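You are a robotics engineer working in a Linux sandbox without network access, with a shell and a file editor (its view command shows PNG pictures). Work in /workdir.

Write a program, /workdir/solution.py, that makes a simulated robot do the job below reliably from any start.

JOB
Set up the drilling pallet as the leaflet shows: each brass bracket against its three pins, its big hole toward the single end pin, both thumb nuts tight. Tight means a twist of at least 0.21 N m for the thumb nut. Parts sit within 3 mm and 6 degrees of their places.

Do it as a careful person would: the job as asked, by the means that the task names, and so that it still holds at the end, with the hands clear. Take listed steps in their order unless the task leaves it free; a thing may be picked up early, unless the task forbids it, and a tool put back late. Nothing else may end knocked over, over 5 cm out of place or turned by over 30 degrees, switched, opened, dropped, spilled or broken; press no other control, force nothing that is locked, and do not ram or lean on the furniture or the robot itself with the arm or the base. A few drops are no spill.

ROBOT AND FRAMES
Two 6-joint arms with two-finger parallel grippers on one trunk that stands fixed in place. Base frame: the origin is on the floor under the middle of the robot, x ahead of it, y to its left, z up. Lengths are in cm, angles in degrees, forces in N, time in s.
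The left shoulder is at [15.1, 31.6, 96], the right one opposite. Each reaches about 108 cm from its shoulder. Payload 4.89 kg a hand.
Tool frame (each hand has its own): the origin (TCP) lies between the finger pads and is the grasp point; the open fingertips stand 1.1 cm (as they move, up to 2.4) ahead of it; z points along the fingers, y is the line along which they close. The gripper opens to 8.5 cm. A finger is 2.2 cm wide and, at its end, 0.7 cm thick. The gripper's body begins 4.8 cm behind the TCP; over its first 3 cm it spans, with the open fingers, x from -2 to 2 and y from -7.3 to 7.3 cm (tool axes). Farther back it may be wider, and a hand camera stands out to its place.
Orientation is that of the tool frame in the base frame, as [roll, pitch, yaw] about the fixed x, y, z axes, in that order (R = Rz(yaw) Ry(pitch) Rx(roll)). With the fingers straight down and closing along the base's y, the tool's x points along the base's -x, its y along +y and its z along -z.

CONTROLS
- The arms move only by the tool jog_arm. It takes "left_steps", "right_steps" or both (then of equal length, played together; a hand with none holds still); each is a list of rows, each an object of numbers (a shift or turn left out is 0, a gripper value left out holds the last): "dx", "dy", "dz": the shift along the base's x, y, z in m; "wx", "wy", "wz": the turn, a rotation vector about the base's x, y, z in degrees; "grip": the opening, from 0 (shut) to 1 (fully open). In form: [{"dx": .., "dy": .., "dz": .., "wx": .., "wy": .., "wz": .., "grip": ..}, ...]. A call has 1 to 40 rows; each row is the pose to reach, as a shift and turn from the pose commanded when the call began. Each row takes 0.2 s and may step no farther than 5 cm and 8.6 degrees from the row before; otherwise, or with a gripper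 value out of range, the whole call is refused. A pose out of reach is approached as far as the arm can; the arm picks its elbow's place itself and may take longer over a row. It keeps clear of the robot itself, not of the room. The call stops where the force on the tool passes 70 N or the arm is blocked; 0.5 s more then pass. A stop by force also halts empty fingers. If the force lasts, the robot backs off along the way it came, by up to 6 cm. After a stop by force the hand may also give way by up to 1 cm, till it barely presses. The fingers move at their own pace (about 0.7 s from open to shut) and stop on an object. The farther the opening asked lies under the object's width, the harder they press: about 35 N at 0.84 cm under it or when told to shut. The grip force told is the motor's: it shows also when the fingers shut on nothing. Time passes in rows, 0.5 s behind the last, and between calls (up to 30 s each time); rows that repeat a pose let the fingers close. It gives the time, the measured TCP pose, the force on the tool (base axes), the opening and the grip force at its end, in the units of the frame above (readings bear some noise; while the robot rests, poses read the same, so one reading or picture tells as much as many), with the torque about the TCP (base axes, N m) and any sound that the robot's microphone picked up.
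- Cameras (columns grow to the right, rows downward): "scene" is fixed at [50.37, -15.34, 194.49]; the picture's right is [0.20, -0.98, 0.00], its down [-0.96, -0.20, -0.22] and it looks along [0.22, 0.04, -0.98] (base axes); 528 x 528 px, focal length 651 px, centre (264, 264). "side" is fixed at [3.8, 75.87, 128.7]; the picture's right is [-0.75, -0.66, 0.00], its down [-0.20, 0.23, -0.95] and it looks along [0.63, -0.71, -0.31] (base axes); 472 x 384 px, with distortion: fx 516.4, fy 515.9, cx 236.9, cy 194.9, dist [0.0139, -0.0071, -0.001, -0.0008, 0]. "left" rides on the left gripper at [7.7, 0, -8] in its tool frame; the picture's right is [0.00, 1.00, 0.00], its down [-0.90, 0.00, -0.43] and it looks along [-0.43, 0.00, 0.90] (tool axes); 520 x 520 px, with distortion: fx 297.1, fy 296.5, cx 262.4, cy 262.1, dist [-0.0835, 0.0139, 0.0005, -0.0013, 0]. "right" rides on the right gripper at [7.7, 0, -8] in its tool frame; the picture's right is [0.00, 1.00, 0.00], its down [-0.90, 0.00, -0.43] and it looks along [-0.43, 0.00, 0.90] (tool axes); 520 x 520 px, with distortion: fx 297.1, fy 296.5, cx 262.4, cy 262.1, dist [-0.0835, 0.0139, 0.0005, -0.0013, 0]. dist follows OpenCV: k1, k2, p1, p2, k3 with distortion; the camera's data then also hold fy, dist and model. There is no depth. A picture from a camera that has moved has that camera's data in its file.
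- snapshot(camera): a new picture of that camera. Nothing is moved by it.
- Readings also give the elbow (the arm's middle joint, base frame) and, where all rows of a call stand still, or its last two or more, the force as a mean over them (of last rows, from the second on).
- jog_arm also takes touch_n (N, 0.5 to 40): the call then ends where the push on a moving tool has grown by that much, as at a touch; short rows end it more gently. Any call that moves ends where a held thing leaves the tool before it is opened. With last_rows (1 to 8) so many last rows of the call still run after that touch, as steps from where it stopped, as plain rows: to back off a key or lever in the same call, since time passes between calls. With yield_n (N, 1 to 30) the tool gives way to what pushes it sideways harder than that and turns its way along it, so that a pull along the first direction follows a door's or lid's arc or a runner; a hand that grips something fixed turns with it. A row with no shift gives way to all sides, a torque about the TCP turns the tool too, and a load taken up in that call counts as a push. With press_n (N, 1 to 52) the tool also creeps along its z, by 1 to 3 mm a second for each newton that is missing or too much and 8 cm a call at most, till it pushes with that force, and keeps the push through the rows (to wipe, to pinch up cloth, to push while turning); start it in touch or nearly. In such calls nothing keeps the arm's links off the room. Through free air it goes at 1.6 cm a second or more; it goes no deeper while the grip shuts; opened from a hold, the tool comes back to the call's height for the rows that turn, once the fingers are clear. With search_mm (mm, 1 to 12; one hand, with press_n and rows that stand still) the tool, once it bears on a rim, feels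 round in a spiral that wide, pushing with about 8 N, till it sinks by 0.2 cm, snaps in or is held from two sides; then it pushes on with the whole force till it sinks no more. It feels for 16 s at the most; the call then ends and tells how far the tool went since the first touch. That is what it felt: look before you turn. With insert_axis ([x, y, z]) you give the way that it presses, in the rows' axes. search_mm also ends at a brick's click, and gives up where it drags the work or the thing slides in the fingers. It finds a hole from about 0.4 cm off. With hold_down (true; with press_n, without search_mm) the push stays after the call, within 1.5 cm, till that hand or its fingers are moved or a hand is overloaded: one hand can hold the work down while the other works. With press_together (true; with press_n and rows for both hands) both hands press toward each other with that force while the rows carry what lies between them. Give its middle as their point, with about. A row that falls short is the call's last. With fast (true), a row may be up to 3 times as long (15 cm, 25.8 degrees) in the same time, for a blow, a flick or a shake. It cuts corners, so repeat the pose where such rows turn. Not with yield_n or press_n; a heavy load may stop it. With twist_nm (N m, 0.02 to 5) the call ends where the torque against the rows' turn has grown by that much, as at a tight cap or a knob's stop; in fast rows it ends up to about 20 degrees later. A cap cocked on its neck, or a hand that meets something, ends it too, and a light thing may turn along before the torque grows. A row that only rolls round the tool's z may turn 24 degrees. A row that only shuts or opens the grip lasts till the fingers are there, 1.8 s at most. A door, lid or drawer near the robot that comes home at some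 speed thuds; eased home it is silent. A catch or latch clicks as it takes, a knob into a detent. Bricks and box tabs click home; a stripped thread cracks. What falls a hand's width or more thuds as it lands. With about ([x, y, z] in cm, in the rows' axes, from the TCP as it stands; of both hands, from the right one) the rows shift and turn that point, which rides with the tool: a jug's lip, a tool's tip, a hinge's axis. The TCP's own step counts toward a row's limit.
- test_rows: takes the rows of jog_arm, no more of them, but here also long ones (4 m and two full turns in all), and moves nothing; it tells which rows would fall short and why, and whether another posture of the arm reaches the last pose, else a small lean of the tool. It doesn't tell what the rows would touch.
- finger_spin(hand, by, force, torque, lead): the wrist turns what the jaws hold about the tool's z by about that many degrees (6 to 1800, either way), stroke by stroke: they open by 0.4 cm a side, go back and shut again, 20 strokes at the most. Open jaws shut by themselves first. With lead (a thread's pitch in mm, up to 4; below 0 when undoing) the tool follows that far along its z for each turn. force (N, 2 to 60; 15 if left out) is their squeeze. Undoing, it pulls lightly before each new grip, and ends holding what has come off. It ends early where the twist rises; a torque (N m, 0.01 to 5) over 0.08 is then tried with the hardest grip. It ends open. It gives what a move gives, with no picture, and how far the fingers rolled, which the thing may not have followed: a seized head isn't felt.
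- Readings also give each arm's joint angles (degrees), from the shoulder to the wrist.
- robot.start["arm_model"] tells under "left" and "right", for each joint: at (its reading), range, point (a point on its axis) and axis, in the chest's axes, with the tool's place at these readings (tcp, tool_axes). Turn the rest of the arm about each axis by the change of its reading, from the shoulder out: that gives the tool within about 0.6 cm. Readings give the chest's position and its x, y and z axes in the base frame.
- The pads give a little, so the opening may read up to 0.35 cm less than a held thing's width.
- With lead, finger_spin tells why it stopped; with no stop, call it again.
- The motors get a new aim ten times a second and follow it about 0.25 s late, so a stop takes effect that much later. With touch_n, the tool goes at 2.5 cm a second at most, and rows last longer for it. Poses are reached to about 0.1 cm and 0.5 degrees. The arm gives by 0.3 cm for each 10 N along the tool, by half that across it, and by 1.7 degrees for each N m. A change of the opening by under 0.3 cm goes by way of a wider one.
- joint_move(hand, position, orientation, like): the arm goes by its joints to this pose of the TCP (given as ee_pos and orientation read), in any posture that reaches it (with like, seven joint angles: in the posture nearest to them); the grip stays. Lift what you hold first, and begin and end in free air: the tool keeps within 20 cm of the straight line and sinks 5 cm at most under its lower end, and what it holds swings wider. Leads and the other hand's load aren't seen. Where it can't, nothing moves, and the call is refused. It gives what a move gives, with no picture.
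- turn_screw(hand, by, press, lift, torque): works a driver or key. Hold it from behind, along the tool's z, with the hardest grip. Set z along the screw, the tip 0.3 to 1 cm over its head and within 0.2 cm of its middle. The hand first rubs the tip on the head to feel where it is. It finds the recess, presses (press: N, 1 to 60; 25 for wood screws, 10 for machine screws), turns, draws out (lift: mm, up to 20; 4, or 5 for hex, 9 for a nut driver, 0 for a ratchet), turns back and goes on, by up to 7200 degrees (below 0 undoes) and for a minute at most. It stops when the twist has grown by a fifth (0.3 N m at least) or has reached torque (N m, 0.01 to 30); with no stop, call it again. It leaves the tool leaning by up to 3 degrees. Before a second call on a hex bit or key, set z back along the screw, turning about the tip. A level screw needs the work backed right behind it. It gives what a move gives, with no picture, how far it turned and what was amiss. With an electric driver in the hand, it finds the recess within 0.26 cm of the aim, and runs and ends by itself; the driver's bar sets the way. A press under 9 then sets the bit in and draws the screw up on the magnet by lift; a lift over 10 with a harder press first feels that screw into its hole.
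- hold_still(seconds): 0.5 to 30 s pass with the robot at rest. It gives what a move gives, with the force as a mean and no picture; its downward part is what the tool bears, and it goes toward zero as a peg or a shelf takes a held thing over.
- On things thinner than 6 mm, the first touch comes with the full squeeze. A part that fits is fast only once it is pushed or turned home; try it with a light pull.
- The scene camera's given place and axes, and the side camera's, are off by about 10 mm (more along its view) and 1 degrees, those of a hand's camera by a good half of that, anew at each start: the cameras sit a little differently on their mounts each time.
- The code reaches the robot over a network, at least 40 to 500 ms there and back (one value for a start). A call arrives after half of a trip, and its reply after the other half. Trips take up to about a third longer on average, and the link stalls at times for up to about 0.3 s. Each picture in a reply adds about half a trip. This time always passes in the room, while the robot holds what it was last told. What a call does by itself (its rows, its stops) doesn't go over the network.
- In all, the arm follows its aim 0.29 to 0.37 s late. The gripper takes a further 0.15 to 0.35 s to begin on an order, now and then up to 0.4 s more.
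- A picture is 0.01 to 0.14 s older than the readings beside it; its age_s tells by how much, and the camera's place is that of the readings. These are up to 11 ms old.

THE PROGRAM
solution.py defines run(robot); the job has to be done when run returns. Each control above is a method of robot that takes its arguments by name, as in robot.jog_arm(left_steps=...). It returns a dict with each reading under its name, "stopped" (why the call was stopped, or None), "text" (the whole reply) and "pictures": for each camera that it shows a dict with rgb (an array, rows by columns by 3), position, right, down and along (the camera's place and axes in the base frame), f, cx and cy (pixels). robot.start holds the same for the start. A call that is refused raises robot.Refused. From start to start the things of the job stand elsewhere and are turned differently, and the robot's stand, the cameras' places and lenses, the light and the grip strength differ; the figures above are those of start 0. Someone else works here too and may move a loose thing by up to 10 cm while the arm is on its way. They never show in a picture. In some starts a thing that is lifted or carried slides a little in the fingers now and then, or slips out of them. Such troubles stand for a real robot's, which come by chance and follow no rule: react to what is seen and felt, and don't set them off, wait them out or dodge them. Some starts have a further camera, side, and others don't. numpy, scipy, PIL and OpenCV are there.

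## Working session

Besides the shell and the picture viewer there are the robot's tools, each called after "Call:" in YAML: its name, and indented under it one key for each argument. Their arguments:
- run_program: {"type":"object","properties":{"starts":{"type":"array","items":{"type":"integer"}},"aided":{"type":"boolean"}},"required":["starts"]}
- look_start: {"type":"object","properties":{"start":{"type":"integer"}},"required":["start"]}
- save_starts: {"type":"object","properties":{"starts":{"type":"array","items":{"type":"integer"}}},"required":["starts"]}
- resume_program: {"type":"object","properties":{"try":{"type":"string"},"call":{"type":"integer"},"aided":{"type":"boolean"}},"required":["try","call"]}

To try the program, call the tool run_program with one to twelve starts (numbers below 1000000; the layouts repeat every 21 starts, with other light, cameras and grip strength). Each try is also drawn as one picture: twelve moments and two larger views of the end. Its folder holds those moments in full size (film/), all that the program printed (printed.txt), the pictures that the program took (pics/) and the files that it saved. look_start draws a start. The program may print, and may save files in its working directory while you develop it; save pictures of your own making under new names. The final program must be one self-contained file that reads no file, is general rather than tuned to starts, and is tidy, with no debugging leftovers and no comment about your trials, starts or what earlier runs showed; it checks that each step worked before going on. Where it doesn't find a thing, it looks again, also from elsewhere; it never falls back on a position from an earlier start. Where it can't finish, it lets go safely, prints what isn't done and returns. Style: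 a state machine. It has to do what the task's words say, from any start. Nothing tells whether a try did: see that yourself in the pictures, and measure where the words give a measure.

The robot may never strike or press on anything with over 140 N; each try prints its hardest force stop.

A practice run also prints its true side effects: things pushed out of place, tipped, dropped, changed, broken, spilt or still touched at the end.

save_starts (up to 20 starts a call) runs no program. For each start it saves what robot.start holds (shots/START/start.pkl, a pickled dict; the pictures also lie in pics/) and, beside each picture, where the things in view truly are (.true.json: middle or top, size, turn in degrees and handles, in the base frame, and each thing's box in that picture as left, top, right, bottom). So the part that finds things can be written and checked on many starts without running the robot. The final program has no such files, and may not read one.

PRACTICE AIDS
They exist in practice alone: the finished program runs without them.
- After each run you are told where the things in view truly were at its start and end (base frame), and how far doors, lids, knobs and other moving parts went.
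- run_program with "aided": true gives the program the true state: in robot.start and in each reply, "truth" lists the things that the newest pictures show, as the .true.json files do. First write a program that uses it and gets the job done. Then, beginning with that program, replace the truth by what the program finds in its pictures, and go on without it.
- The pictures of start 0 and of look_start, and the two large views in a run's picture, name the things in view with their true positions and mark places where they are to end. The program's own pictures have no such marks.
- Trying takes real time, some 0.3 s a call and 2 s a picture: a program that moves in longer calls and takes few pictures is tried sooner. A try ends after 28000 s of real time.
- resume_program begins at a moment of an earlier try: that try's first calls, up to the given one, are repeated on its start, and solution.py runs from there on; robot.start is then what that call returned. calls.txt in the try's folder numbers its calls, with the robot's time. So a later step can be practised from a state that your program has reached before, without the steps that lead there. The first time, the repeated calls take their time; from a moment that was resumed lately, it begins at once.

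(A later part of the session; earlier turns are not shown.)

```bash
cd /workdir && ls -la . src dev runs && wc -l src/*.py && cat src/a_geometry.py
```

```text
.:
total 120
drwxr-xr-x  9 agent agent  4096 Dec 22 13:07 .
drwxr-xr-x 22 root  root   4096 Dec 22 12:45 ..
drwxr-xr-x  2 agent agent  4096 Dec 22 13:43 dev
drwxr-xr-x  2 agent agent  4096 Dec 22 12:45 pics
drwxr-xr-x 13 agent agent  4096 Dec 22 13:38 runs
drwxr-xr-x 42 agent agent  4096 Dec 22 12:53 shots
-rw-r--r--  1 agent agent 79280 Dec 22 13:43 solution.py
drwxr-xr-x  2 agent agent  4096 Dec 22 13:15 src
drwxr-xr-x  3 agent agent  4096 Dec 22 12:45 start0
drwxr-xr-x  2 agent agent  4096 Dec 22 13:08 v

dev:
total 65252
drwxr-xr-x 2 agent agent     4096 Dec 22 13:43 .
drwxr-xr-x 9 agent agent     4096 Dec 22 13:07 ..
-rw-r--r-- 1 agent agent     2124 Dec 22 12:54 base0.py
-rw-r--r-- 1 agent agent      757 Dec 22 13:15 build.py
-rw-r--r-- 1 agent agent     3607 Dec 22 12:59 cal0.py
-rw-r--r-- 1 agent agent 33280301 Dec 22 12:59 cams15.pkl
-rw-r--r-- 1 agent agent      683 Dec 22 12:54 e1.py
-rw-r--r-- 1 agent agent     2173 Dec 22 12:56 e2.py
-rw-r--r-- 1 agent agent     1462 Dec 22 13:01 e3.py
-rw-r--r-- 1 agent agent     1809 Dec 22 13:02 e4.py
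-rw-r--r-- 1 agent agent     3942 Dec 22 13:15 hook.py
-rw-r--r-- 1 agent agent      563 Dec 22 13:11 leaf.py
-rwxr-xr-x 1 agent agent      439 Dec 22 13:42 lg
-rw-r--r-- 1 agent agent     2303 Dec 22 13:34 lib.py
-rw-r--r-- 1 agent agent 33455044 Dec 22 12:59 log15.pkl
-rw-r--r-- 1 agent agent     2066 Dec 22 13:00 meas.py
-rw-r--r-- 1 agent agent      687 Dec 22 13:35 t.py
-rw-r--r-- 1 agent agent      929 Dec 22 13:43 t_hand.py
-rw-r--r-- 1 agent agent      842 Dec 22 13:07 t_scene.py
-rw-r--r-- 1 agent agent      603 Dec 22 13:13 t_survey.py
-rw-r--r-- 1 agent agent     1443 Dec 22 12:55 util.py

runs:
total 52
drwxr-xr-x 13 agent agent 4096 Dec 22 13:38 .
drwxr-xr-x  9 agent agent 4096 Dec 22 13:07 ..
drwxr-xr-x  3 agent agent 4096 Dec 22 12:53 003_start2
drwxr-xr-x  4 agent agent 4096 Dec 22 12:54 004_start0
drwxr-xr-x  4 agent agent 4096 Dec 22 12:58 005_start15
drwxr-xr-x  4 agent agent 4096 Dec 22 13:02 006_start15
drwxr-xr-x  4 agent agent 4096 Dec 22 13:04 007_start15
drwxr-xr-x  4 agent agent 4096 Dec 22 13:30 009_start15
drwxr-xr-x  4 agent agent 4096 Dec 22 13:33 010_start3
drwxr-xr-x  4 agent agent 4096 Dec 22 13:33 010_start7
drwxr-xr-x  4 agent agent 4096 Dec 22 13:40 011_start0
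drwxr-xr-x  4 agent agent 4096 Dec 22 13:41 011_start13
drwxr-xr-x  4 agent agent 4096 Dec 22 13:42 011_start3

src:
total 96
drwxr-xr-x 2 agent agent  4096 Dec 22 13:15 .
drwxr-xr-x 9 agent agent  4096 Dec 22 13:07 ..
-rw-r--r-- 1 agent agent 11925 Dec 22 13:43 a_geometry.py
-rw-r--r-- 1 agent agent 21235 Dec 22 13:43 b_vision.py
-rw-r--r-- 1 agent agent 11560 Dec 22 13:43 c_arm.py
-rw-r--r-- 1 agent agent  8366 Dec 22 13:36 d_plan.py
-rw-r--r-- 1 agent agent  8411 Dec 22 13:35 e_bench.py
-rw-r--r-- 1 agent agent 13841 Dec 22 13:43 f_job.py
  284 src/a_geometry.py
  432 src/b_vision.py
  235 src/c_arm.py
  169 src/d_plan.py
  179 src/e_bench.py
  316 src/f_job.py
 1615 total
"""Sets up the drilling pallet in the leaflet's order: pins, rest blocks, brackets,
heel posts, strap clamps, washers, thumb nuts.

Lengths are in cm and angles in degrees. A pose is a 4 x 4 matrix. The frame of a
part has its origin in the middle of its foot, z up and x along its length.
"""
from dataclasses import dataclass, field
from functools import cached_property, lru_cache
from itertools import product

import cv2
import numpy as np
from numpy.lib.stride_tricks import sliding_window_view
from numpy.linalg import inv, norm
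from scipy import ndimage
from scipy.optimize import least_squares
from scipy.spatial import ConvexHull
from scipy.spatial.transform import Rotation, Slerp

X, Y, Z = np.eye(3)


# ---------------------------------------------------------------- poses

def shift(x=0.0, y=0.0, z=0.0):
    pose = np.eye(4)
    pose[:3, 3] = x, y, z
    return pose


def turn(vector):
    pose = np.eye(4)
    pose[:3, :3] = cv2.Rodrigues(np.radians(np.asarray(vector, float)))[0]
    return pose


def turn_of(pose):
    return Rotation.from_matrix(pose[:3, :3]).as_rotvec(degrees=True)


def placed(pose, points):
    return np.asarray(points, float) @ pose[:3, :3].T + pose[:3, 3]


def unit(vectors):
    return vectors / np.maximum(norm(vectors, axis=-1, keepdims=True), 1e-9)


def wrapped(angle):
    return (angle + 180) % 360 - 180


def heading(vector):
    return np.degrees(np.arctan2(vector[..., 1], vector[..., 0]))


def slant(direction):
    """The angle between a unit vector and straight up."""
    return np.degrees(np.arccos(np.clip(direction[..., 2], -1, 1)))


def steps(low, high, pitch):
    return np.linspace(low, high, int(np.ceil((high - low) / pitch - 1e-9)) + 1)


def lattice(low, high, pitch):
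    axes = [steps(a, b, pitch) for a, b in zip(low, high)]
    return np.stack(np.meshgrid(*axes, indexing="ij"), -1)


# ---------------------------------------------------------------- shapes

def circle(centre, radius, normal=Z, pitch=0.2):
    """Points and tangents of a circle whose normal lies along y or z."""
    angle = np.linspace(0, 2 * np.pi, max(12, int(2 * np.pi * radius / pitch)), endpoint=False)
    spokes = np.outer(np.cos(angle), X) + np.outer(np.sin(angle), np.cross(normal, X))
    return np.asarray(centre) + radius * spokes, np.cross(normal, spokes)


def segment(start, end, pitch=0.2):
    """Points and tangents of a straight edge."""
    count = int(np.clip(norm(end - start) / pitch, 1, 30))
    along = (np.arange(count) + 0.5) / count
    return start + np.outer(along, end - start), np.tile(unit(end - start), (count, 1))


class Solid:
    """A convex body, given by its corners."""

    def __init__(self, corners):
        self.corners = np.array(corners, float)
        self.hull = ConvexHull(self.corners)
        self.planes = np.unique(self.hull.equations.round(6), axis=0)

    @cached_property
    def creases(self):
        hull, found = self.hull, []
        for face, others in enumerate(hull.neighbors):
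            for other in others:
                if other > face and hull.equations[face, :3] @ hull.equations[other, :3] < 0.85:
                    ends = np.intersect1d(hull.simplices[face], hull.simplices[other])
                    found.append(segment(*self.corners[ends]))
        return found

    def edges(self, eye):
        return self.creases

    def cuts(self, eye, points, reach):
        """Which rays from the eye meet the body within reach times the way to their point."""
        room = -(self.planes[:, :3] @ eye + self.planes[:, 3] + 0.012)
        rate = (points - eye) @ self.planes[:, :3].T + 1e-12
        when = room / rate
        enter = np.where(rate < 0, when, 0).max(1)
        return enter < np.where(rate > 0, when, reach).min(1)

    def skin(self, pitch):
        """Points spread over the surface."""
        points = lattice(self.corners.min(0), self.corners.max(0), pitch).reshape(-1, 3)
        depth = points @ self.planes[:, :3].T + self.planes[:, 3]
        face, gap = depth.argmax(1), depth.max(1)
        return (points - gap[:, None] * self.planes[face, :3])[abs(gap) < pitch / 2]


class Cylinder(Solid):
    def __init__(self, radius, foot, top, x=0.0, y=0.0):
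        self.radius = radius
        self.ends = np.array([[x, y, foot], [x, y, top]])
        super().__init__(np.vstack([circle(end, radius, pitch=radius / 4)[0] for end in self.ends]))

    @cached_property
    def creases(self):
        return [circle(end, self.radius) for end in self.ends]

    def edges(self, eye):
        toward = (eye - self.ends[0]) * (1, 1, 0)
        near = self.radius / max(norm(toward), self.radius)
        toward = unit(toward) * self.radius
        aside = np.array([-toward[1], toward[0], 0]) * np.sqrt(1 - near ** 2)
        return self.creases + [segment(*(self.ends + near * toward + s * aside)) for s in (1, -1)]

    def skin(self, pitch):
        foot, top = self.ends
        rings = [circle(foot + h * Z, self.radius, pitch=pitch * 0.7)
                 for h in steps(0, top[2] - foot[2], pitch)]
        rings += [circle(end, self.radius / 2, pitch=pitch) for end in self.ends]
        return np.vstack([ring[0] for ring in rings])


def box(xs, ys, zs):
    return Solid(list(product(xs, ys, zs)))


def both(half):
    return -half, half


class Shape:
    """Convex bodies, the mouths (centre, radius, normal) of holes in them, and a colour."""

    def __init__(self, tint, solids, holes=(), pitch=0.25):
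        self.tint, self.solids, self.pitch = tint, solids, pitch
        self.holes = [(np.array(c, float), n, circle(c, r, n, 0.12)) for c, r, n in holes]
        self.corners = np.vstack([solid.corners for solid in solids])
        self.middle = (self.corners.min(0) + self.corners.max(0)) / 2
        self.radius = norm(self.corners - self.middle, axis=1).max()

    @cached_property
    def skin(self):
        return np.vstack([solid.skin(self.pitch) for solid in self.solids])

    def cuts(self, eye, points, reach=1.0):
        return np.any([solid.cuts(eye, points, reach) for solid in self.solids], axis=0)

    def outline(self, eye):
        """The edges seen from the eye: points, normals across the line of sight (outward on
        the contour), and which of the points lie on the contour and which round a hole."""
        edges = [edge for solid in self.solids for edge in solid.edges(eye)]
        plain = sum(len(edge[0]) for edge in edges)
        edges += [rim for centre, normal, rim in self.holes if unit(eye - centre) @ normal > 0.25]
        points, tangents = (np.vstack(column) for column in zip(*edges))
        seen = np.flatnonzero(~self.cuts(eye, points))
        points = points[seen]
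        normals = unit(np.cross(tangents[seen], points - eye))
        free = [~self.cuts(eye, points + s * 0.06 * normals, 9.0) for s in (1, -1)]
        normals[free[1]] *= -1
        return points, normals, free[0] | free[1], seen >= plain


# The pallet's frame lies in the middle of its top face, x along its length. It has two
# like stations, half a turn apart; these are the places in the one toward +x.
PALLET_HEIGHT = 2.2
HEEL_X, STUD_X, WORK_X = 3.8, 6.8, 10.0
STUD_TOP = 6.5
PIN_HOLES = [(WORK_X, -3.925), (11.825, -2.2), (11.825, 2.2)]
BUSH_RADIUS = 0.93
BUSHES = np.array([(s * x, s * y, 0) for s in (1, -1) for x, y in PIN_HOLES + [(HEEL_X, 0)]])
PALLET = Shape(
    "grey",
    [box(both(14.5), both(6.2), (-1.45, 0)), box(both(16), both(6.5), (-PALLET_HEIGHT, -1.45))]
    + [Cylinder(0.38, 0, STUD_TOP, x) for x in both(STUD_X)]
    + [Cylinder(0.28, 0, 0.8, x, y) for x, y in product(both(WORK_X), both(2))],
    [(centre, BUSH_RADIUS, Z) for centre in BUSHES], pitch=0.45)

RACK_HOLES = list(product((-8.15, -4.35, -0.55, 3.55), both(2)))
RACK_PEGS = list(product([7.95], both(2)))
RACK = Shape("blue", [box(both(9.78), both(3.55), (0, 1.45))], pitch=0.45)
PEGS = Shape("grey", [Cylinder(r, 1.45, top, x, y)
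                      for x, y in RACK_PEGS for r, top in ((0.7, 2.6), (0.38, 3.15))])

PIN = Shape("steel", [Cylinder(0.6, 0, 3.8)])
BLOCK = Shape("grey", [box(both(3), both(1.1), (0, 1.2))],
              [((x, 0, z), 0.39, n) for x in both(2) for z, n in ((1.2, Z), (0, -Z))])
BRACKET = Shape(
    "brass",
    [box(both(3.3), both(1.2), (0, 0.7)), box(both(2.8), both(0.4), (0.7, 3.0)),
     box((1.9, 2.9), both(0.7), (3.2, 3.6)), box((-2.9, -1.9), both(0.7), (3.2, 3.6))],
    [((x, 0.4 * s, z), r, s * Y) for s in (1, -1) for x, z, r in ((1.7, 1.9, 0.75), (-1.2, 1.8, 0.28))])
POST = Shape("black", [Cylinder(0.6, 0, 1.2), Cylinder(1.0, 1.2, 5.4), Cylinder(0.38, 5.4, 6.3)])
STRAP = Shape(
    "red",
    [Solid([(x, y, z) for y in both(1.1)
            for x, z in ((-4.1, 0), (-4.1, 1.2), (2.5, 1.2), (4.1, 0.5), (4.1, 0))])],
    [((x, 0, z), 0.47, n) for x in (0.1, -2.9) for z, n in ((1.2, Z), (0, -Z))])
WASHER = Shape("black", [Cylinder(1.15, 0, 0.4)], [((0, 0, 0.4), 0.45, Z), ((0, 0, 0), 0.45, -Z)])
NUT = Shape("steel", [Cylinder(0.85, 0, 0.85), Cylinder(1.47, 0.85, 1.8)],
            [((0, 0, 1.8), 0.43, Z), ((0, 0, 0), 0.43, -Z)])
LEAFLET = Shape("white", [Solid([(x, y, z) for y in both(21) for x, z in ((0, 0), (15, 26), (18, 0))])])


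# ---------------------------------------------------------------- kinds of parts

@dataclass
class Faces:
    """Two opposite faces that the pads can pinch, as x and z spans of a frame midway between."""
    width: float
    xs: tuple
    zs: tuple
    frame: np.ndarray = field(default_factory=shift)
    cost: float = 0.0


@dataclass(eq=False)
class Kind:
    name: str
    shape: Shape
    seats: list  # its poses in a station
    entry: float  # how far above its seat it meets the hole, dowels or stud that guide it
    drop: float  # how far above its seat it may be let go
    twins: np.ndarray  # the turns that leave it looking the same
    rests: list  # the attitudes in which it can lie, upright first
    faces: list


def twins(shape, count, flips=False):
    over = shift(*shape.middle) @ turn(180 * X) @ shift(*-shape.middle)
    return np.array([flip @ turn(360 / count * n * Z)
                     for flip in [shift(), over][:1 + flips] for n in range(count)])


UPRIGHT, ON_SIDE, ON_OTHER_SIDE, UPSIDE_DOWN = (turn(angle * X) for angle in (0, 90, -90, 180))
FLAT_FACES = shift(z=0.6) @ ON_SIDE

PINS = Kind("locating pin", PIN, [shift(x, y, -1.4) for x, y in PIN_HOLES], 1.4, -0.3,
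            twins(PIN, 24, True), [UPRIGHT, ON_SIDE], [Faces(1.2, both(0.3), (0.2, 3.6))])
BLOCKS = Kind("rest block", BLOCK, [shift(WORK_X) @ turn(90 * Z)], 0.8, 0.55,
              twins(BLOCK, 2, True), [UPRIGHT, ON_SIDE],
              [Faces(2.2, both(3), (0, 1.2)), Faces(6.0, both(1.1), (0, 1.2), turn(90 * Z), 1.5),
               Faces(1.2, both(3), both(1.1), FLAT_FACES, 1.0)])
BRACKETS = Kind("bracket", BRACKET, [shift(WORK_X, 0, 1.2) @ turn(-90 * Z)], 1.2, 0.0,
                twins(BRACKET, 1), [UPRIGHT, turn(100 * X), turn(-100 * X), UPSIDE_DOWN],
                [Faces(0.8, both(2.8), (0.7, 3.0)), Faces(2.4, both(3.3), (0, 0.7), cost=2.0),
                 Faces(6.6, both(1.2), (0, 0.7), turn(90 * Z), 2.0)])
POSTS = Kind("heel post", POST, [shift(HEEL_X, 0, -1.2)], 1.2, -0.3,
             twins(POST, 24), [UPRIGHT, ON_SIDE], [Faces(2.0, both(0.3), (1.3, 5.3))])
STRAPS = Kind("strap clamp", STRAP, [shift(STUD_X - 0.1, 0, 4.2)], 2.3, 0.0,
              twins(STRAP, 1), [UPRIGHT, ON_SIDE, ON_OTHER_SIDE, UPSIDE_DOWN, turn(-90 * Y)],
              [Faces(2.2, (-4.1, 3.0), (0, 1.2)), Faces(1.2, (-4.1, 2.5), both(1.1), FLAT_FACES, 1.0)])
WASHERS = Kind("washer", WASHER, [shift(STUD_X, 0, 5.4)], 1.1, 0.5,
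               twins(WASHER, 24, True), [UPRIGHT], [Faces(2.3, both(0.3), (0, 0.4))])
NUTS = Kind("thumb nut", NUT, [shift(STUD_X, 0, 5.8)], 0.7, 0.0,
            twins(NUT, 24), [UPRIGHT, UPSIDE_DOWN, ON_SIDE], [Faces(2.94, both(0.3), (0.85, 1.8))])
LEAFLET_ORDER = [PINS, BLOCKS, BRACKETS, POSTS, STRAPS, WASHERS, NUTS]
```

```bash
cd /workdir && cat src/b_vision.py
```

```text
# ---------------------------------------------------------------- pictures

EDGE_BINS = 12


def ramp(values, low, high):
    return np.clip((values - low) / (high - low), 0, 1).astype(np.float32)


def sampled(image, pixels, border=0.0):
    grid = np.asarray(pixels, np.float32)
    flat = grid if grid.ndim == 3 else grid.reshape(1, -1, 2)
    values = cv2.remap(image, flat, None, cv2.INTER_LINEAR, borderValue=[border] * 4)
    return values.reshape(grid.shape[:-1] + image.shape[2:])


def disc(radius):
    return cv2.getStructuringElement(cv2.MORPH_ELLIPSE, (2 * int(radius) + 1,) * 2)


def blobs(mask):
    return cv2.findContours(mask.astype(np.uint8), cv2.RETR_EXTERNAL, cv2.CHAIN_APPROX_NONE)[0]


def told_pose(picture):
    """The camera's pose as the picture gives it."""
    pose = shift(*picture["position"])
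    axes = np.column_stack([picture[name] for name in ("right", "down", "along")])
    pose[:3, :3] = Rotation.from_matrix(axes).as_matrix()
    return pose


class View:
    """A picture with its camera. Where hidden is set, the robot is in the way."""

    def __init__(self, picture):
        self.rgb = np.asarray(picture["rgb"], np.float32)
        self.pose = told_pose(picture)
        self.focal = np.array([picture["f"], picture.get("fy", picture["f"])])
        self.centre = np.array([picture["cx"], picture["cy"]]) - 0.5
        self.lens = np.array(picture.get("dist", np.zeros(5)), float)
        self.hidden = np.zeros(self.rgb.shape[:2], np.float32)
        self.picture, self.smaller = picture, {}

    def reduced(self, factor):
        """The same view with fewer pixels."""
        if factor <= 1:
            return self
        if factor not in self.smaller:
            view = self.smaller[factor] = View(self.picture)
            view.rgb, view.hidden = (cv2.resize(image, None, None, 1 / factor, 1 / factor, cv2.INTER_AREA)
                                     for image in (self.rgb, self.hidden))
            view.focal, view.centre = self.focal / factor, (self.centre + 0.5) / factor - 0.5
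        self.smaller[factor].pose = self.pose
        return self.smaller[factor]

    @property
    def eye(self):
        return self.pose[:3, 3]

    def project(self, points):
        local = (np.asarray(points) - self.eye) @ self.pose[:3, :3]
        depth = np.maximum(local[..., 2], norm(local[..., :2], axis=-1) / 3 + 1e-6)
        x, y = local[..., 0] / depth, local[..., 1] / depth
        k1, k2, p1, p2, k3 = self.lens
        r = x * x + y * y
        gain = 1 + r * (k1 + r * (k2 + r * k3))
        bent = (x * gain + 2 * p1 * x * y + p2 * (r + 2 * x * x),
                y * gain + 2 * p2 * x * y + p1 * (r + 2 * y * y))
        return np.stack(bent, -1) * self.focal + self.centre

    def on_level(self, pixels, height):
        """Where the rays through these pixels meet a level plane."""
        bent = (np.reshape(pixels, (-1, 1, 2)) - self.centre) / self.focal
        flat = cv2.undistortPoints(bent, np.eye(3), self.lens)[:, 0]
        rays = np.c_[flat, np.ones(len(flat))] @ self.pose[:3, :3].T
        return self.eye + rays * ((height - self.eye[2]) / np.minimum(rays[:, 2:], -0.05))

    def scale(self, point):
        """Pixels per cm at a point."""
        return self.focal[0] / norm(point - self.eye)

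    def shows(self, pixels):
        return sampled(self.hidden, pixels, 1.0) < 0.1

    def silhouette(self, bodies, margin=0):
        """The pixels covered by convex bodies, each given by its corners."""
        mask = np.zeros(self.hidden.shape, np.uint8)
        for corners in bodies:
            hull = cv2.convexHull(np.round(self.project(corners) * 8).astype(np.int32))
            cv2.fillConvexPoly(mask, hull, 1, shift=3)
        return cv2.dilate(mask, disc(margin)) > 0

    def covered_by(self, shape, pose, margin=0):
        return self.silhouette([placed(pose, solid.corners) for solid in shape.solids], margin)

    @cached_property
    def grey(self):
        return self.rgb.mean(2)

    @cached_property
    def gradients(self):
        tone = cv2.GaussianBlur(np.sqrt(self.rgb + 10) * 24, (0, 0), 0.6)
        return [cv2.Scharr(tone, -1, *order, scale=1 / 32) for order in ((1, 0), (0, 1))]

    @cached_property
    def edge_maps(self):
        """For each direction, how clearly an edge runs across it near each pixel."""
        gx, gy = self.gradients
        xx, xy, yy = (gx * gx).mean(2), (gx * gy).mean(2), (gy * gy).mean(2)
        floor = cv2.dilate(xx + yy, disc(1)) + 30
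        maps = []
        for angle in np.arange(EDGE_BINS) * 2 * np.pi / EDGE_BINS:
            along = np.maximum((xx - yy) * np.cos(angle) + 2 * xy * np.sin(angle), 0)
            clear = (along ** 3 / ((xx + yy + 1e-3) ** 2 * floor)).astype(np.float32)
            maps.append(cv2.GaussianBlur(cv2.dilate(clear, disc(1)), (0, 0), 0.8))
        return np.array(maps)

    @cached_property
    def tints(self):
        """How well each pixel fits each colour, judged against the bench's own colour."""
        red, green, blue = np.log(cv2.GaussianBlur(self.rgb, (0, 0), 0.7) + 12).transpose(2, 0, 1)
        warm, yellow = red - green, green - blue
        woody = (warm > 0.03) & (warm < 0.35) & (yellow > 0.17) & (yellow < 0.55) & (green > 4.3)
        if woody.mean() < 0.02:
            woody[:] = True
        bench_warm, bench_yellow, bench_light = (np.median(c[woody]) for c in (warm, yellow, green))
        warm, yellow, light = warm - bench_warm, yellow - bench_yellow, green - bench_light
        pale = ramp(-(warm + yellow), 0.12, 0.24)
        tints = {"red": ramp(warm, 0.2, 0.4), "blue": ramp(-(warm + yellow), 0.65, 0.9)}
        plain = (1 - tints["red"]) * (1 - tints["blue"])
        tints["brass"] = np.maximum(ramp(yellow - 1.2 * warm, 0.08, 0.2) * ramp(yellow, -0.2, -0.1),
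                                    ramp(light, 0.25, 0.35) * ramp(yellow - 1.2 * warm, -0.08, 0.02)) * plain
        plain *= 1 - tints["brass"]
        tints["black"] = np.maximum(ramp(-light, 0.7, 1.0), pale * ramp(-light, 0.15, 0.5)) * plain
        tints["grey"] = np.maximum(pale * plain, tints["black"])
        tints["steel"] = np.maximum(pale, ramp(-light, 0.3, 0.6)) * plain
        tints["white"] = pale * plain * ramp(light, -0.45, -0.25)
        tints["bench"] = plain * (1 - tints["grey"])
        return tints


# ---------------------------------------------------------------- fitting shapes to pictures

@dataclass
class Fit:
    pose: np.ndarray
    edges: float = 0.0  # share of the outline that lies on edges of the picture
    holes: float = 0.0  # the same for the holes alone
    colour: float = 0.0  # share of the silhouette that has the shape's colour
    seen: float = 0.0  # share of the outline that nothing hides

    @property
    def score(self):
        return self.edges * (0.4 + 0.6 * min(self.colour / 0.8, 1)) * min(self.seen / 0.3, 1)


def freedom(shifts=(), turns=()):
    """The ways a pose may change; the length of each vector is the change to be expected."""
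    return np.array([np.r_[v, 0, 0, 0] for v in shifts] + [np.r_[0, 0, 0, v] for v in turns]).T


SLIDING = freedom((X, Y), [10 * Z])
TUMBLING = freedom((X, Y, Z), (15 * X, 15 * Y, 15 * Z))


class Trace:
    """The outline of a shape as one view would show it."""

    def __init__(self, view, shape, pose, blockers=()):
        points, normals, contour, hole = shape.outline(placed(inv(pose), view.eye))
        points, normals = placed(pose, points), normals @ pose[:3, :3].T
        pixels = view.project(points)
        seen = view.shows(pixels)
        for other, where in blockers:
            back = inv(where)
            seen &= ~other.cuts(placed(back, view.eye), placed(back, points), 0.995)
        self.view, self.seen = view, seen.mean()
        self.points, self.pixels, self.contour, self.hole = (
            values[seen] for values in (points, pixels, contour, hole))
        self.motion = np.stack([view.project(self.points + 0.01 * axis) - self.pixels
                                for axis in (X, Y, Z)], -1) * 100
        tangents = np.cross(normals[seen], self.points - view.eye)
        across = unit(np.einsum("nij,nj->ni", self.motion, tangents))[:, ::-1] * (1, -1)
        outward = np.einsum("ni,nij,nj->n", across, self.motion, normals[seen])
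        self.across = across * np.sign(outward)[:, None]
        self.weights = np.where(self.contour, 1.0, np.where(self.hole, 0.7, 0.35))

    def nearest_edges(self, reach):
        """For each point, the way in pixels to the likeliest edge, and how clear that is."""
        if not len(self.pixels):
            return np.zeros(0), np.zeros(0)
        way = np.arange(-reach - 1, reach + 1.01, 0.5)
        line = self.pixels[:, None] + way[:, None] * self.across[:, None]
        gx, gy = (sampled(gradient, line) for gradient in self.view.gradients)
        nx, ny = self.across.T[:, :, None, None]
        across = np.sqrt(((gx * nx + gy * ny) ** 2).mean(2))
        along = np.sqrt(((gx * ny - gy * nx) ** 2).mean(2))[:, 2:-2]
        before, peak, after = across[:, :-4], across[:, 2:-2], across[:, 4:]
        crest = (peak >= across[:, 1:-3]) & (peak >= across[:, 3:-1]) & (peak > 1.5 * along)
        merit = crest * peak / (peak + 15) * np.exp(-(way[2:-2] / reach) ** 2)
        best = np.arange(len(line)), merit.argmax(1)
        bend = np.maximum(2 * peak[best] - before[best] - after[best], 1e-3)
        offsets = way[2:-2][best[1]] + np.clip((after[best] - before[best]) / (2 * bend), -0.5, 0.5)
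        return offsets, crest[best] * ramp(peak[best], 2.0, 6.0)


def judged(views, shape, pose, blockers=()):
    """How well the views agree with a shape in this pose."""
    hits, weights, holes, colours, seen = [], [], [], [], []
    for view in views:
        outline = Trace(view, shape, pose, blockers)
        offsets, clear = outline.nearest_edges(1.5)
        slack = 0.5 + 0.02 * view.scale(pose[:3, 3])
        hits.append(clear * ramp(abs(offsets), 2 * slack, slack))
        weights.append(outline.weights)
        holes.append(outline.hole)
        seen.append(outline.seen)
        if len(outline.points) > 2:
            inside = view.covered_by(shape, pose) & view.silhouette([outline.points]) & (view.hidden == 0)
            colours.extend(view.tints[shape.tint][inside])
    hits, weights, holes = map(np.concatenate, (hits, weights, holes))
    if not colours:
        return Fit(pose)
    return Fit(pose, np.average(hits, weights=weights), hits[holes].sum() / max(holes.sum(), 1),
               float(np.mean(colours)), max(seen))


def refined(views, shape, pose, free, blockers=(), reaches=(3, 2.5, 2, 1.5, 1.5)):
    """Moves a pose, in the ways that are free, until its outline lies on the pictures' edges."""
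    moved = np.zeros(free.shape[1])
    for reach in reaches:
        pivot = placed(pose, shape.middle)
        rows, offsets, weights = [], [], []
        for view in views:
            outline = Trace(view, shape, pose, blockers)
            offset, clear = outline.nearest_edges(reach)
            pull = np.einsum("ni,nij->nj", outline.across, outline.motion)
            rows.append(np.c_[pull, np.radians(np.cross(outline.points - pivot, pull))] @ free)
            offsets.append(offset)
            weights.append(clear * outline.weights)
        rows, offsets, weights = map(np.concatenate, (rows, offsets, weights))
        step = np.zeros_like(moved)
        for _ in range(5):
            trust = weights / (1 + ((offsets - rows @ step) / (0.4 * reach)) ** 2)
            step = np.linalg.solve(rows.T * trust @ rows + np.eye(len(step)),
                                   rows.T @ (trust * offsets) - moved)
        moved += step
        change = free @ step
        pose = shift(*(pivot + change[:3])) @ turn(change[3:]) @ shift(*-pivot) @ pose
    return judged(views, shape, pose, blockers)


def matches(views, shape, attitudes, middles, blockers=()):
    """Scores the shape's outline for each attitude (rows) at each place of its middle."""
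    centre = middles.mean(0)
    scores = np.zeros((len(attitudes), len(middles)))
    for view in views:
        origin = np.round(view.project(centre)).astype(int)
        spots = np.round(view.project(middles) - view.project(centre)).astype(int).clip(-90, 90)
        low, size = spots.min(0), np.ptp(spots, axis=0) + 1
        span = int(min(1.6 * shape.radius * view.scale(centre), 250)) + 6
        window = np.float32([[1, 0, span - origin[0] - low[0]], [0, 1, span - origin[1] - low[1]]])
        layers = [*view.edge_maps, cv2.GaussianBlur(view.tints[shape.tint], (0, 0), 1)]
        layers = np.array([cv2.warpAffine(layer * (1 - view.hidden), window, tuple(size + 2 * span))
                           for layer in layers])
        patches = sliding_window_view(layers, size[::-1], axis=(1, 2))
        inset = np.clip(0.2 * view.scale(centre), 1.5, 3)
        for row, attitude in enumerate(attitudes):
            outline = Trace(view, shape, shift(*centre) @ attitude @ shift(*-shape.middle), blockers)
            rim, outward = outline.pixels[outline.contour], outline.across[outline.contour] * inset
            if len(rim) < 5:
                continue
            bins = np.round(heading(outline.across) / 180 * EDGE_BINS).astype(int) % EDGE_BINS
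            layer = np.r_[bins, np.full(2 * len(rim), EDGE_BINS)]
            pixels = np.vstack([outline.pixels, rim - outward, rim + outward]) - origin + span
            u, v = np.round(pixels).astype(int).clip(0, 2 * span).T
            weight = np.r_[outline.weights / outline.weights.sum(), np.repeat([0.5, -0.25], len(rim)) / len(rim)]
            total = np.tensordot(weight.astype(np.float32), patches[layer, v, u], 1)
            scores[row] += total[spots[:, 1] - low[1], spots[:, 0] - low[0]]
    return scores / len(views)


def search_pitch(shape):
    """The size of a pixel, in cm, that will do to find a shape."""
    return min(shape.radius / 24, 0.2)


def searched(views, shape, attitudes, middles, free, blockers=(), tries=3):
    """The best fits, in order, among the given attitudes and places of the shape's middle."""
    coarse = [view.reduced(round(view.scale(middles[0]) * search_pitch(shape))) for view in views]
    scores = matches(coarse, shape, attitudes, middles, blockers)
    fits = []
    for row in np.argsort(-scores.max(1))[:tries]:
        middle = middles[scores[row].argmax()]
        near = middles[norm(middles - middle, axis=1) < 0.5]
        middle = near[matches(coarse, shape, [attitudes[row]], near, blockers).argmax()]
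        pose = shift(*middle) @ attitudes[row] @ shift(*-shape.middle)
        pose = refined(coarse, shape, pose, free, blockers, (2.5, 2, 1.5)).pose
        fits.append(refined(views, shape, pose, free, blockers))
    return sorted(fits, key=lambda fit: -fit.score)


def attitude_of(pose):
    return shift(*-pose[:3, 3]) @ pose


def found_near(views, shape, pose, reach, yaws=(0,), blockers=()):
    """The best fit of a shape that may have slid by reach, and turned by one of the yaws."""
    offsets = lattice((-reach, -reach, 0), (reach, reach, 0), search_pitch(shape)).reshape(-1, 3)
    attitudes = [turn(yaw * Z) @ attitude_of(pose) for yaw in yaws]
    return searched(views, shape, attitudes, placed(pose, shape.middle) + offsets, SLIDING, blockers)[0]


def found_in_hand(view, shape, pose, tool):
    """The fit of a held part, which may have slid down and turned between the pads."""
    middles = placed(pose, shape.middle) - np.outer(steps(0, 2.0, 0.05), Z)
    attitudes = [turn(pitch * tool[:3, 1]) @ attitude_of(pose) for pitch in (0,)]
    free = freedom((0.05 * tool[:3, 0], 0.05 * tool[:3, 1], Z), (0.5 * X, 0.5 * Y))
    return searched([view], shape, attitudes, middles, free)[0]


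def found_slab(view, shape, tint, level):
    """Finds the pallet or the rack, whose frame lies at that level, as a patch of colour."""
    slab = shape.solids[0].corners
    size, top = np.ptp(slab, axis=0)[:2], level + slab[:, 2].max()
    scale = view.focal[0] / (view.eye[2] - top)
    mask = cv2.morphologyEx((view.tints[tint] > 0.5).astype(np.uint8), cv2.MORPH_CLOSE, disc(0.7 * scale))
    mask = ndimage.binary_fill_holes(mask).astype(np.uint8)
    fits = []
    for blob in blobs(cv2.morphologyEx(mask, cv2.MORPH_OPEN, disc(size[1] * scale / 6))):
        ground = view.on_level(blob, top)[:, :2].astype(np.float32)
        centre, sides, yaw = cv2.minAreaRect(ground)
        if np.all(abs(np.sort(sides)[::-1] / size - 1) < 0.35):
            pose = shift(*centre, level) @ turn((yaw + 90 * (sides[0] < sides[1])) * Z)
            fits.append(found_near([view], shape, pose, 2.5, range(-8, 9, 2)))
    return max(fits, key=lambda fit: fit.score, default=Fit(np.eye(4)))


def found_leaflet(view, middle):
    """Finds the leaflet by its lower edge: paper behind it, bench before it and at its ends."""
    ground = lattice((0, -55, 0), (50, 55, 0), 0.5)[:, :, 0]
    pattern = np.ones((10, 92), np.float32)
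    pattern[4:, 4:-4] = -1
    best, pose = -np.inf, None
    for yaw in range(-45, 46):
        frame = shift(*middle) @ turn(yaw * Z)
        wood = sampled(view.tints["bench"], view.project(placed(frame, ground)), 0.5)
        votes = cv2.matchTemplate(wood - 0.5, pattern, cv2.TM_CCORR)
        i, j = np.unravel_index(votes.argmax(), votes.shape)
        if votes[i, j] > best:
            best, pose = votes[i, j], frame @ shift(*ground[i + 3, j + 45])
    return pose if best > 0.2 * pattern.size else None


def stances(kind, rest, pitch):
    """The attitudes that look different, as a part lying in one way is turned on the spot."""
    axis = rest[2, :3]
    alike = np.sum(kind.twins[:, :3, :3] @ axis @ axis > 0.999)
    return [turn(yaw * Z) @ rest for yaw in np.arange(0, 360 / alike if alike < 4 else 1, pitch)]


def resting_height(shape, attitude):
    """The height of a shape's middle over what it lies on."""
    return -placed(attitude, shape.corners - shape.middle)[:, 2].min()


def bush_pixels(view, pallet, reach):
    """The centres of the pallet's dark bushes in a picture, by the bushes' numbers."""
    pitch, rim = 0.1, 13
    half = np.array([15 + reach, 7 + reach, 0])
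    ground = lattice(-half, half, pitch)[:, :, 0]
    pixels = view.project(placed(pallet, ground))
    spot = norm(lattice((-rim, -rim), (rim, rim), 1), axis=-1) * pitch > BUSH_RADIUS
    likeness = cv2.matchTemplate(sampled(view.grey, pixels), spot.astype(np.float32), cv2.TM_CCOEFF_NORMED)
    likeness = np.pad(likeness, rim).clip(0) * cv2.erode(view.shows(pixels).astype(np.uint8), disc(9))
    cells = np.round((BUSHES + half)[:, :2] / pitch).astype(int)
    wide, far = cv2.dilate(likeness, disc(4)), int(reach / pitch)
    votes = sum(wide[i - far:i + far + 1, j - far:j + far + 1] ** 2 for i, j in cells)
    cells += np.array(np.unravel_index(cv2.blur(votes, (3, 3)).argmax(), votes.shape)) - far
    spokes, radii = circle((0, 0, 0), 1, pitch=0.13)[0], np.arange(0.75, 1.2, 0.01)
    found = {}
    for number, (i, j) in enumerate(cells):
        around = np.s_[i - 6:i + 7, j - 6:j + 7]
        if likeness[around].max() < 0.55:
            continue
        centre = ground[around].reshape(-1, 3)[likeness[around].argmax()]
        for _ in range(3):
            rays = view.project(placed(pallet, centre + spokes[:, None] * radii[:, None]))
            rise = ndimage.gaussian_filter1d(sampled(view.grey, rays), 4, order=1, mode="nearest")
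            ring = least_squares(lambda c, edge: spokes[:, :2] @ c[:2] + c[2] - edge, [0, 0, BUSH_RADIUS],
                                 loss="cauchy", f_scale=0.02, args=[radii[rise.argmax(1)]])
            centre = centre + (*ring.x[:2], 0)
        if np.mean(abs(ring.fun) < 0.05) > 0.7 and abs(ring.x[2] - BUSH_RADIUS) < 0.09:
            found[number] = view.project(placed(pallet, centre))
    return found


def nudge(change):
    return shift(*change[:3]) @ turn(change[3:6])


def adjusted(shots, mount, pallet):
    """Corrects a hand camera's mount and the pallet's pose together. Each shot is a view, the
    tool's pose and the bushes found. Also gives the error that remains, in pixels."""
    def changed(change):
        return mount @ nudge(change), shift(*change[6:9]) @ pallet @ turn(change[9] * Z)

    def errors(change):
        camera, plate = changed(change)
        gaps = []
        for view, tool, bushes in shots:
            view.pose = tool @ camera
            gaps += list(view.project(placed(plate, BUSHES[list(bushes)])) - list(bushes.values()))
        return np.r_[0.3 * change[:6], np.ravel(gaps)]

    result = least_squares(errors, least_squares(errors, np.zeros(10)).x, loss="cauchy", f_scale=0.5)
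    return *changed(result.x), np.mean(abs(errors(result.x)[6:]))


def aligned(view, seeming, pallet):
    """Corrects a fixed camera's pose, from where the pallet seems to be and where it is."""
    seeming = refined([view], PALLET, seeming, freedom((X, Y, 2 * Z), (X, Y, Z))).pose
    told, pixels = view.pose, view.project(placed(seeming, PALLET.corners))

    def errors(change):
        view.pose = told @ nudge(change)
        return np.r_[0.5 * change, (view.project(placed(pallet, PALLET.corners)) - pixels).ravel()]

    return told @ nudge(least_squares(errors, np.zeros(6)).x)
```

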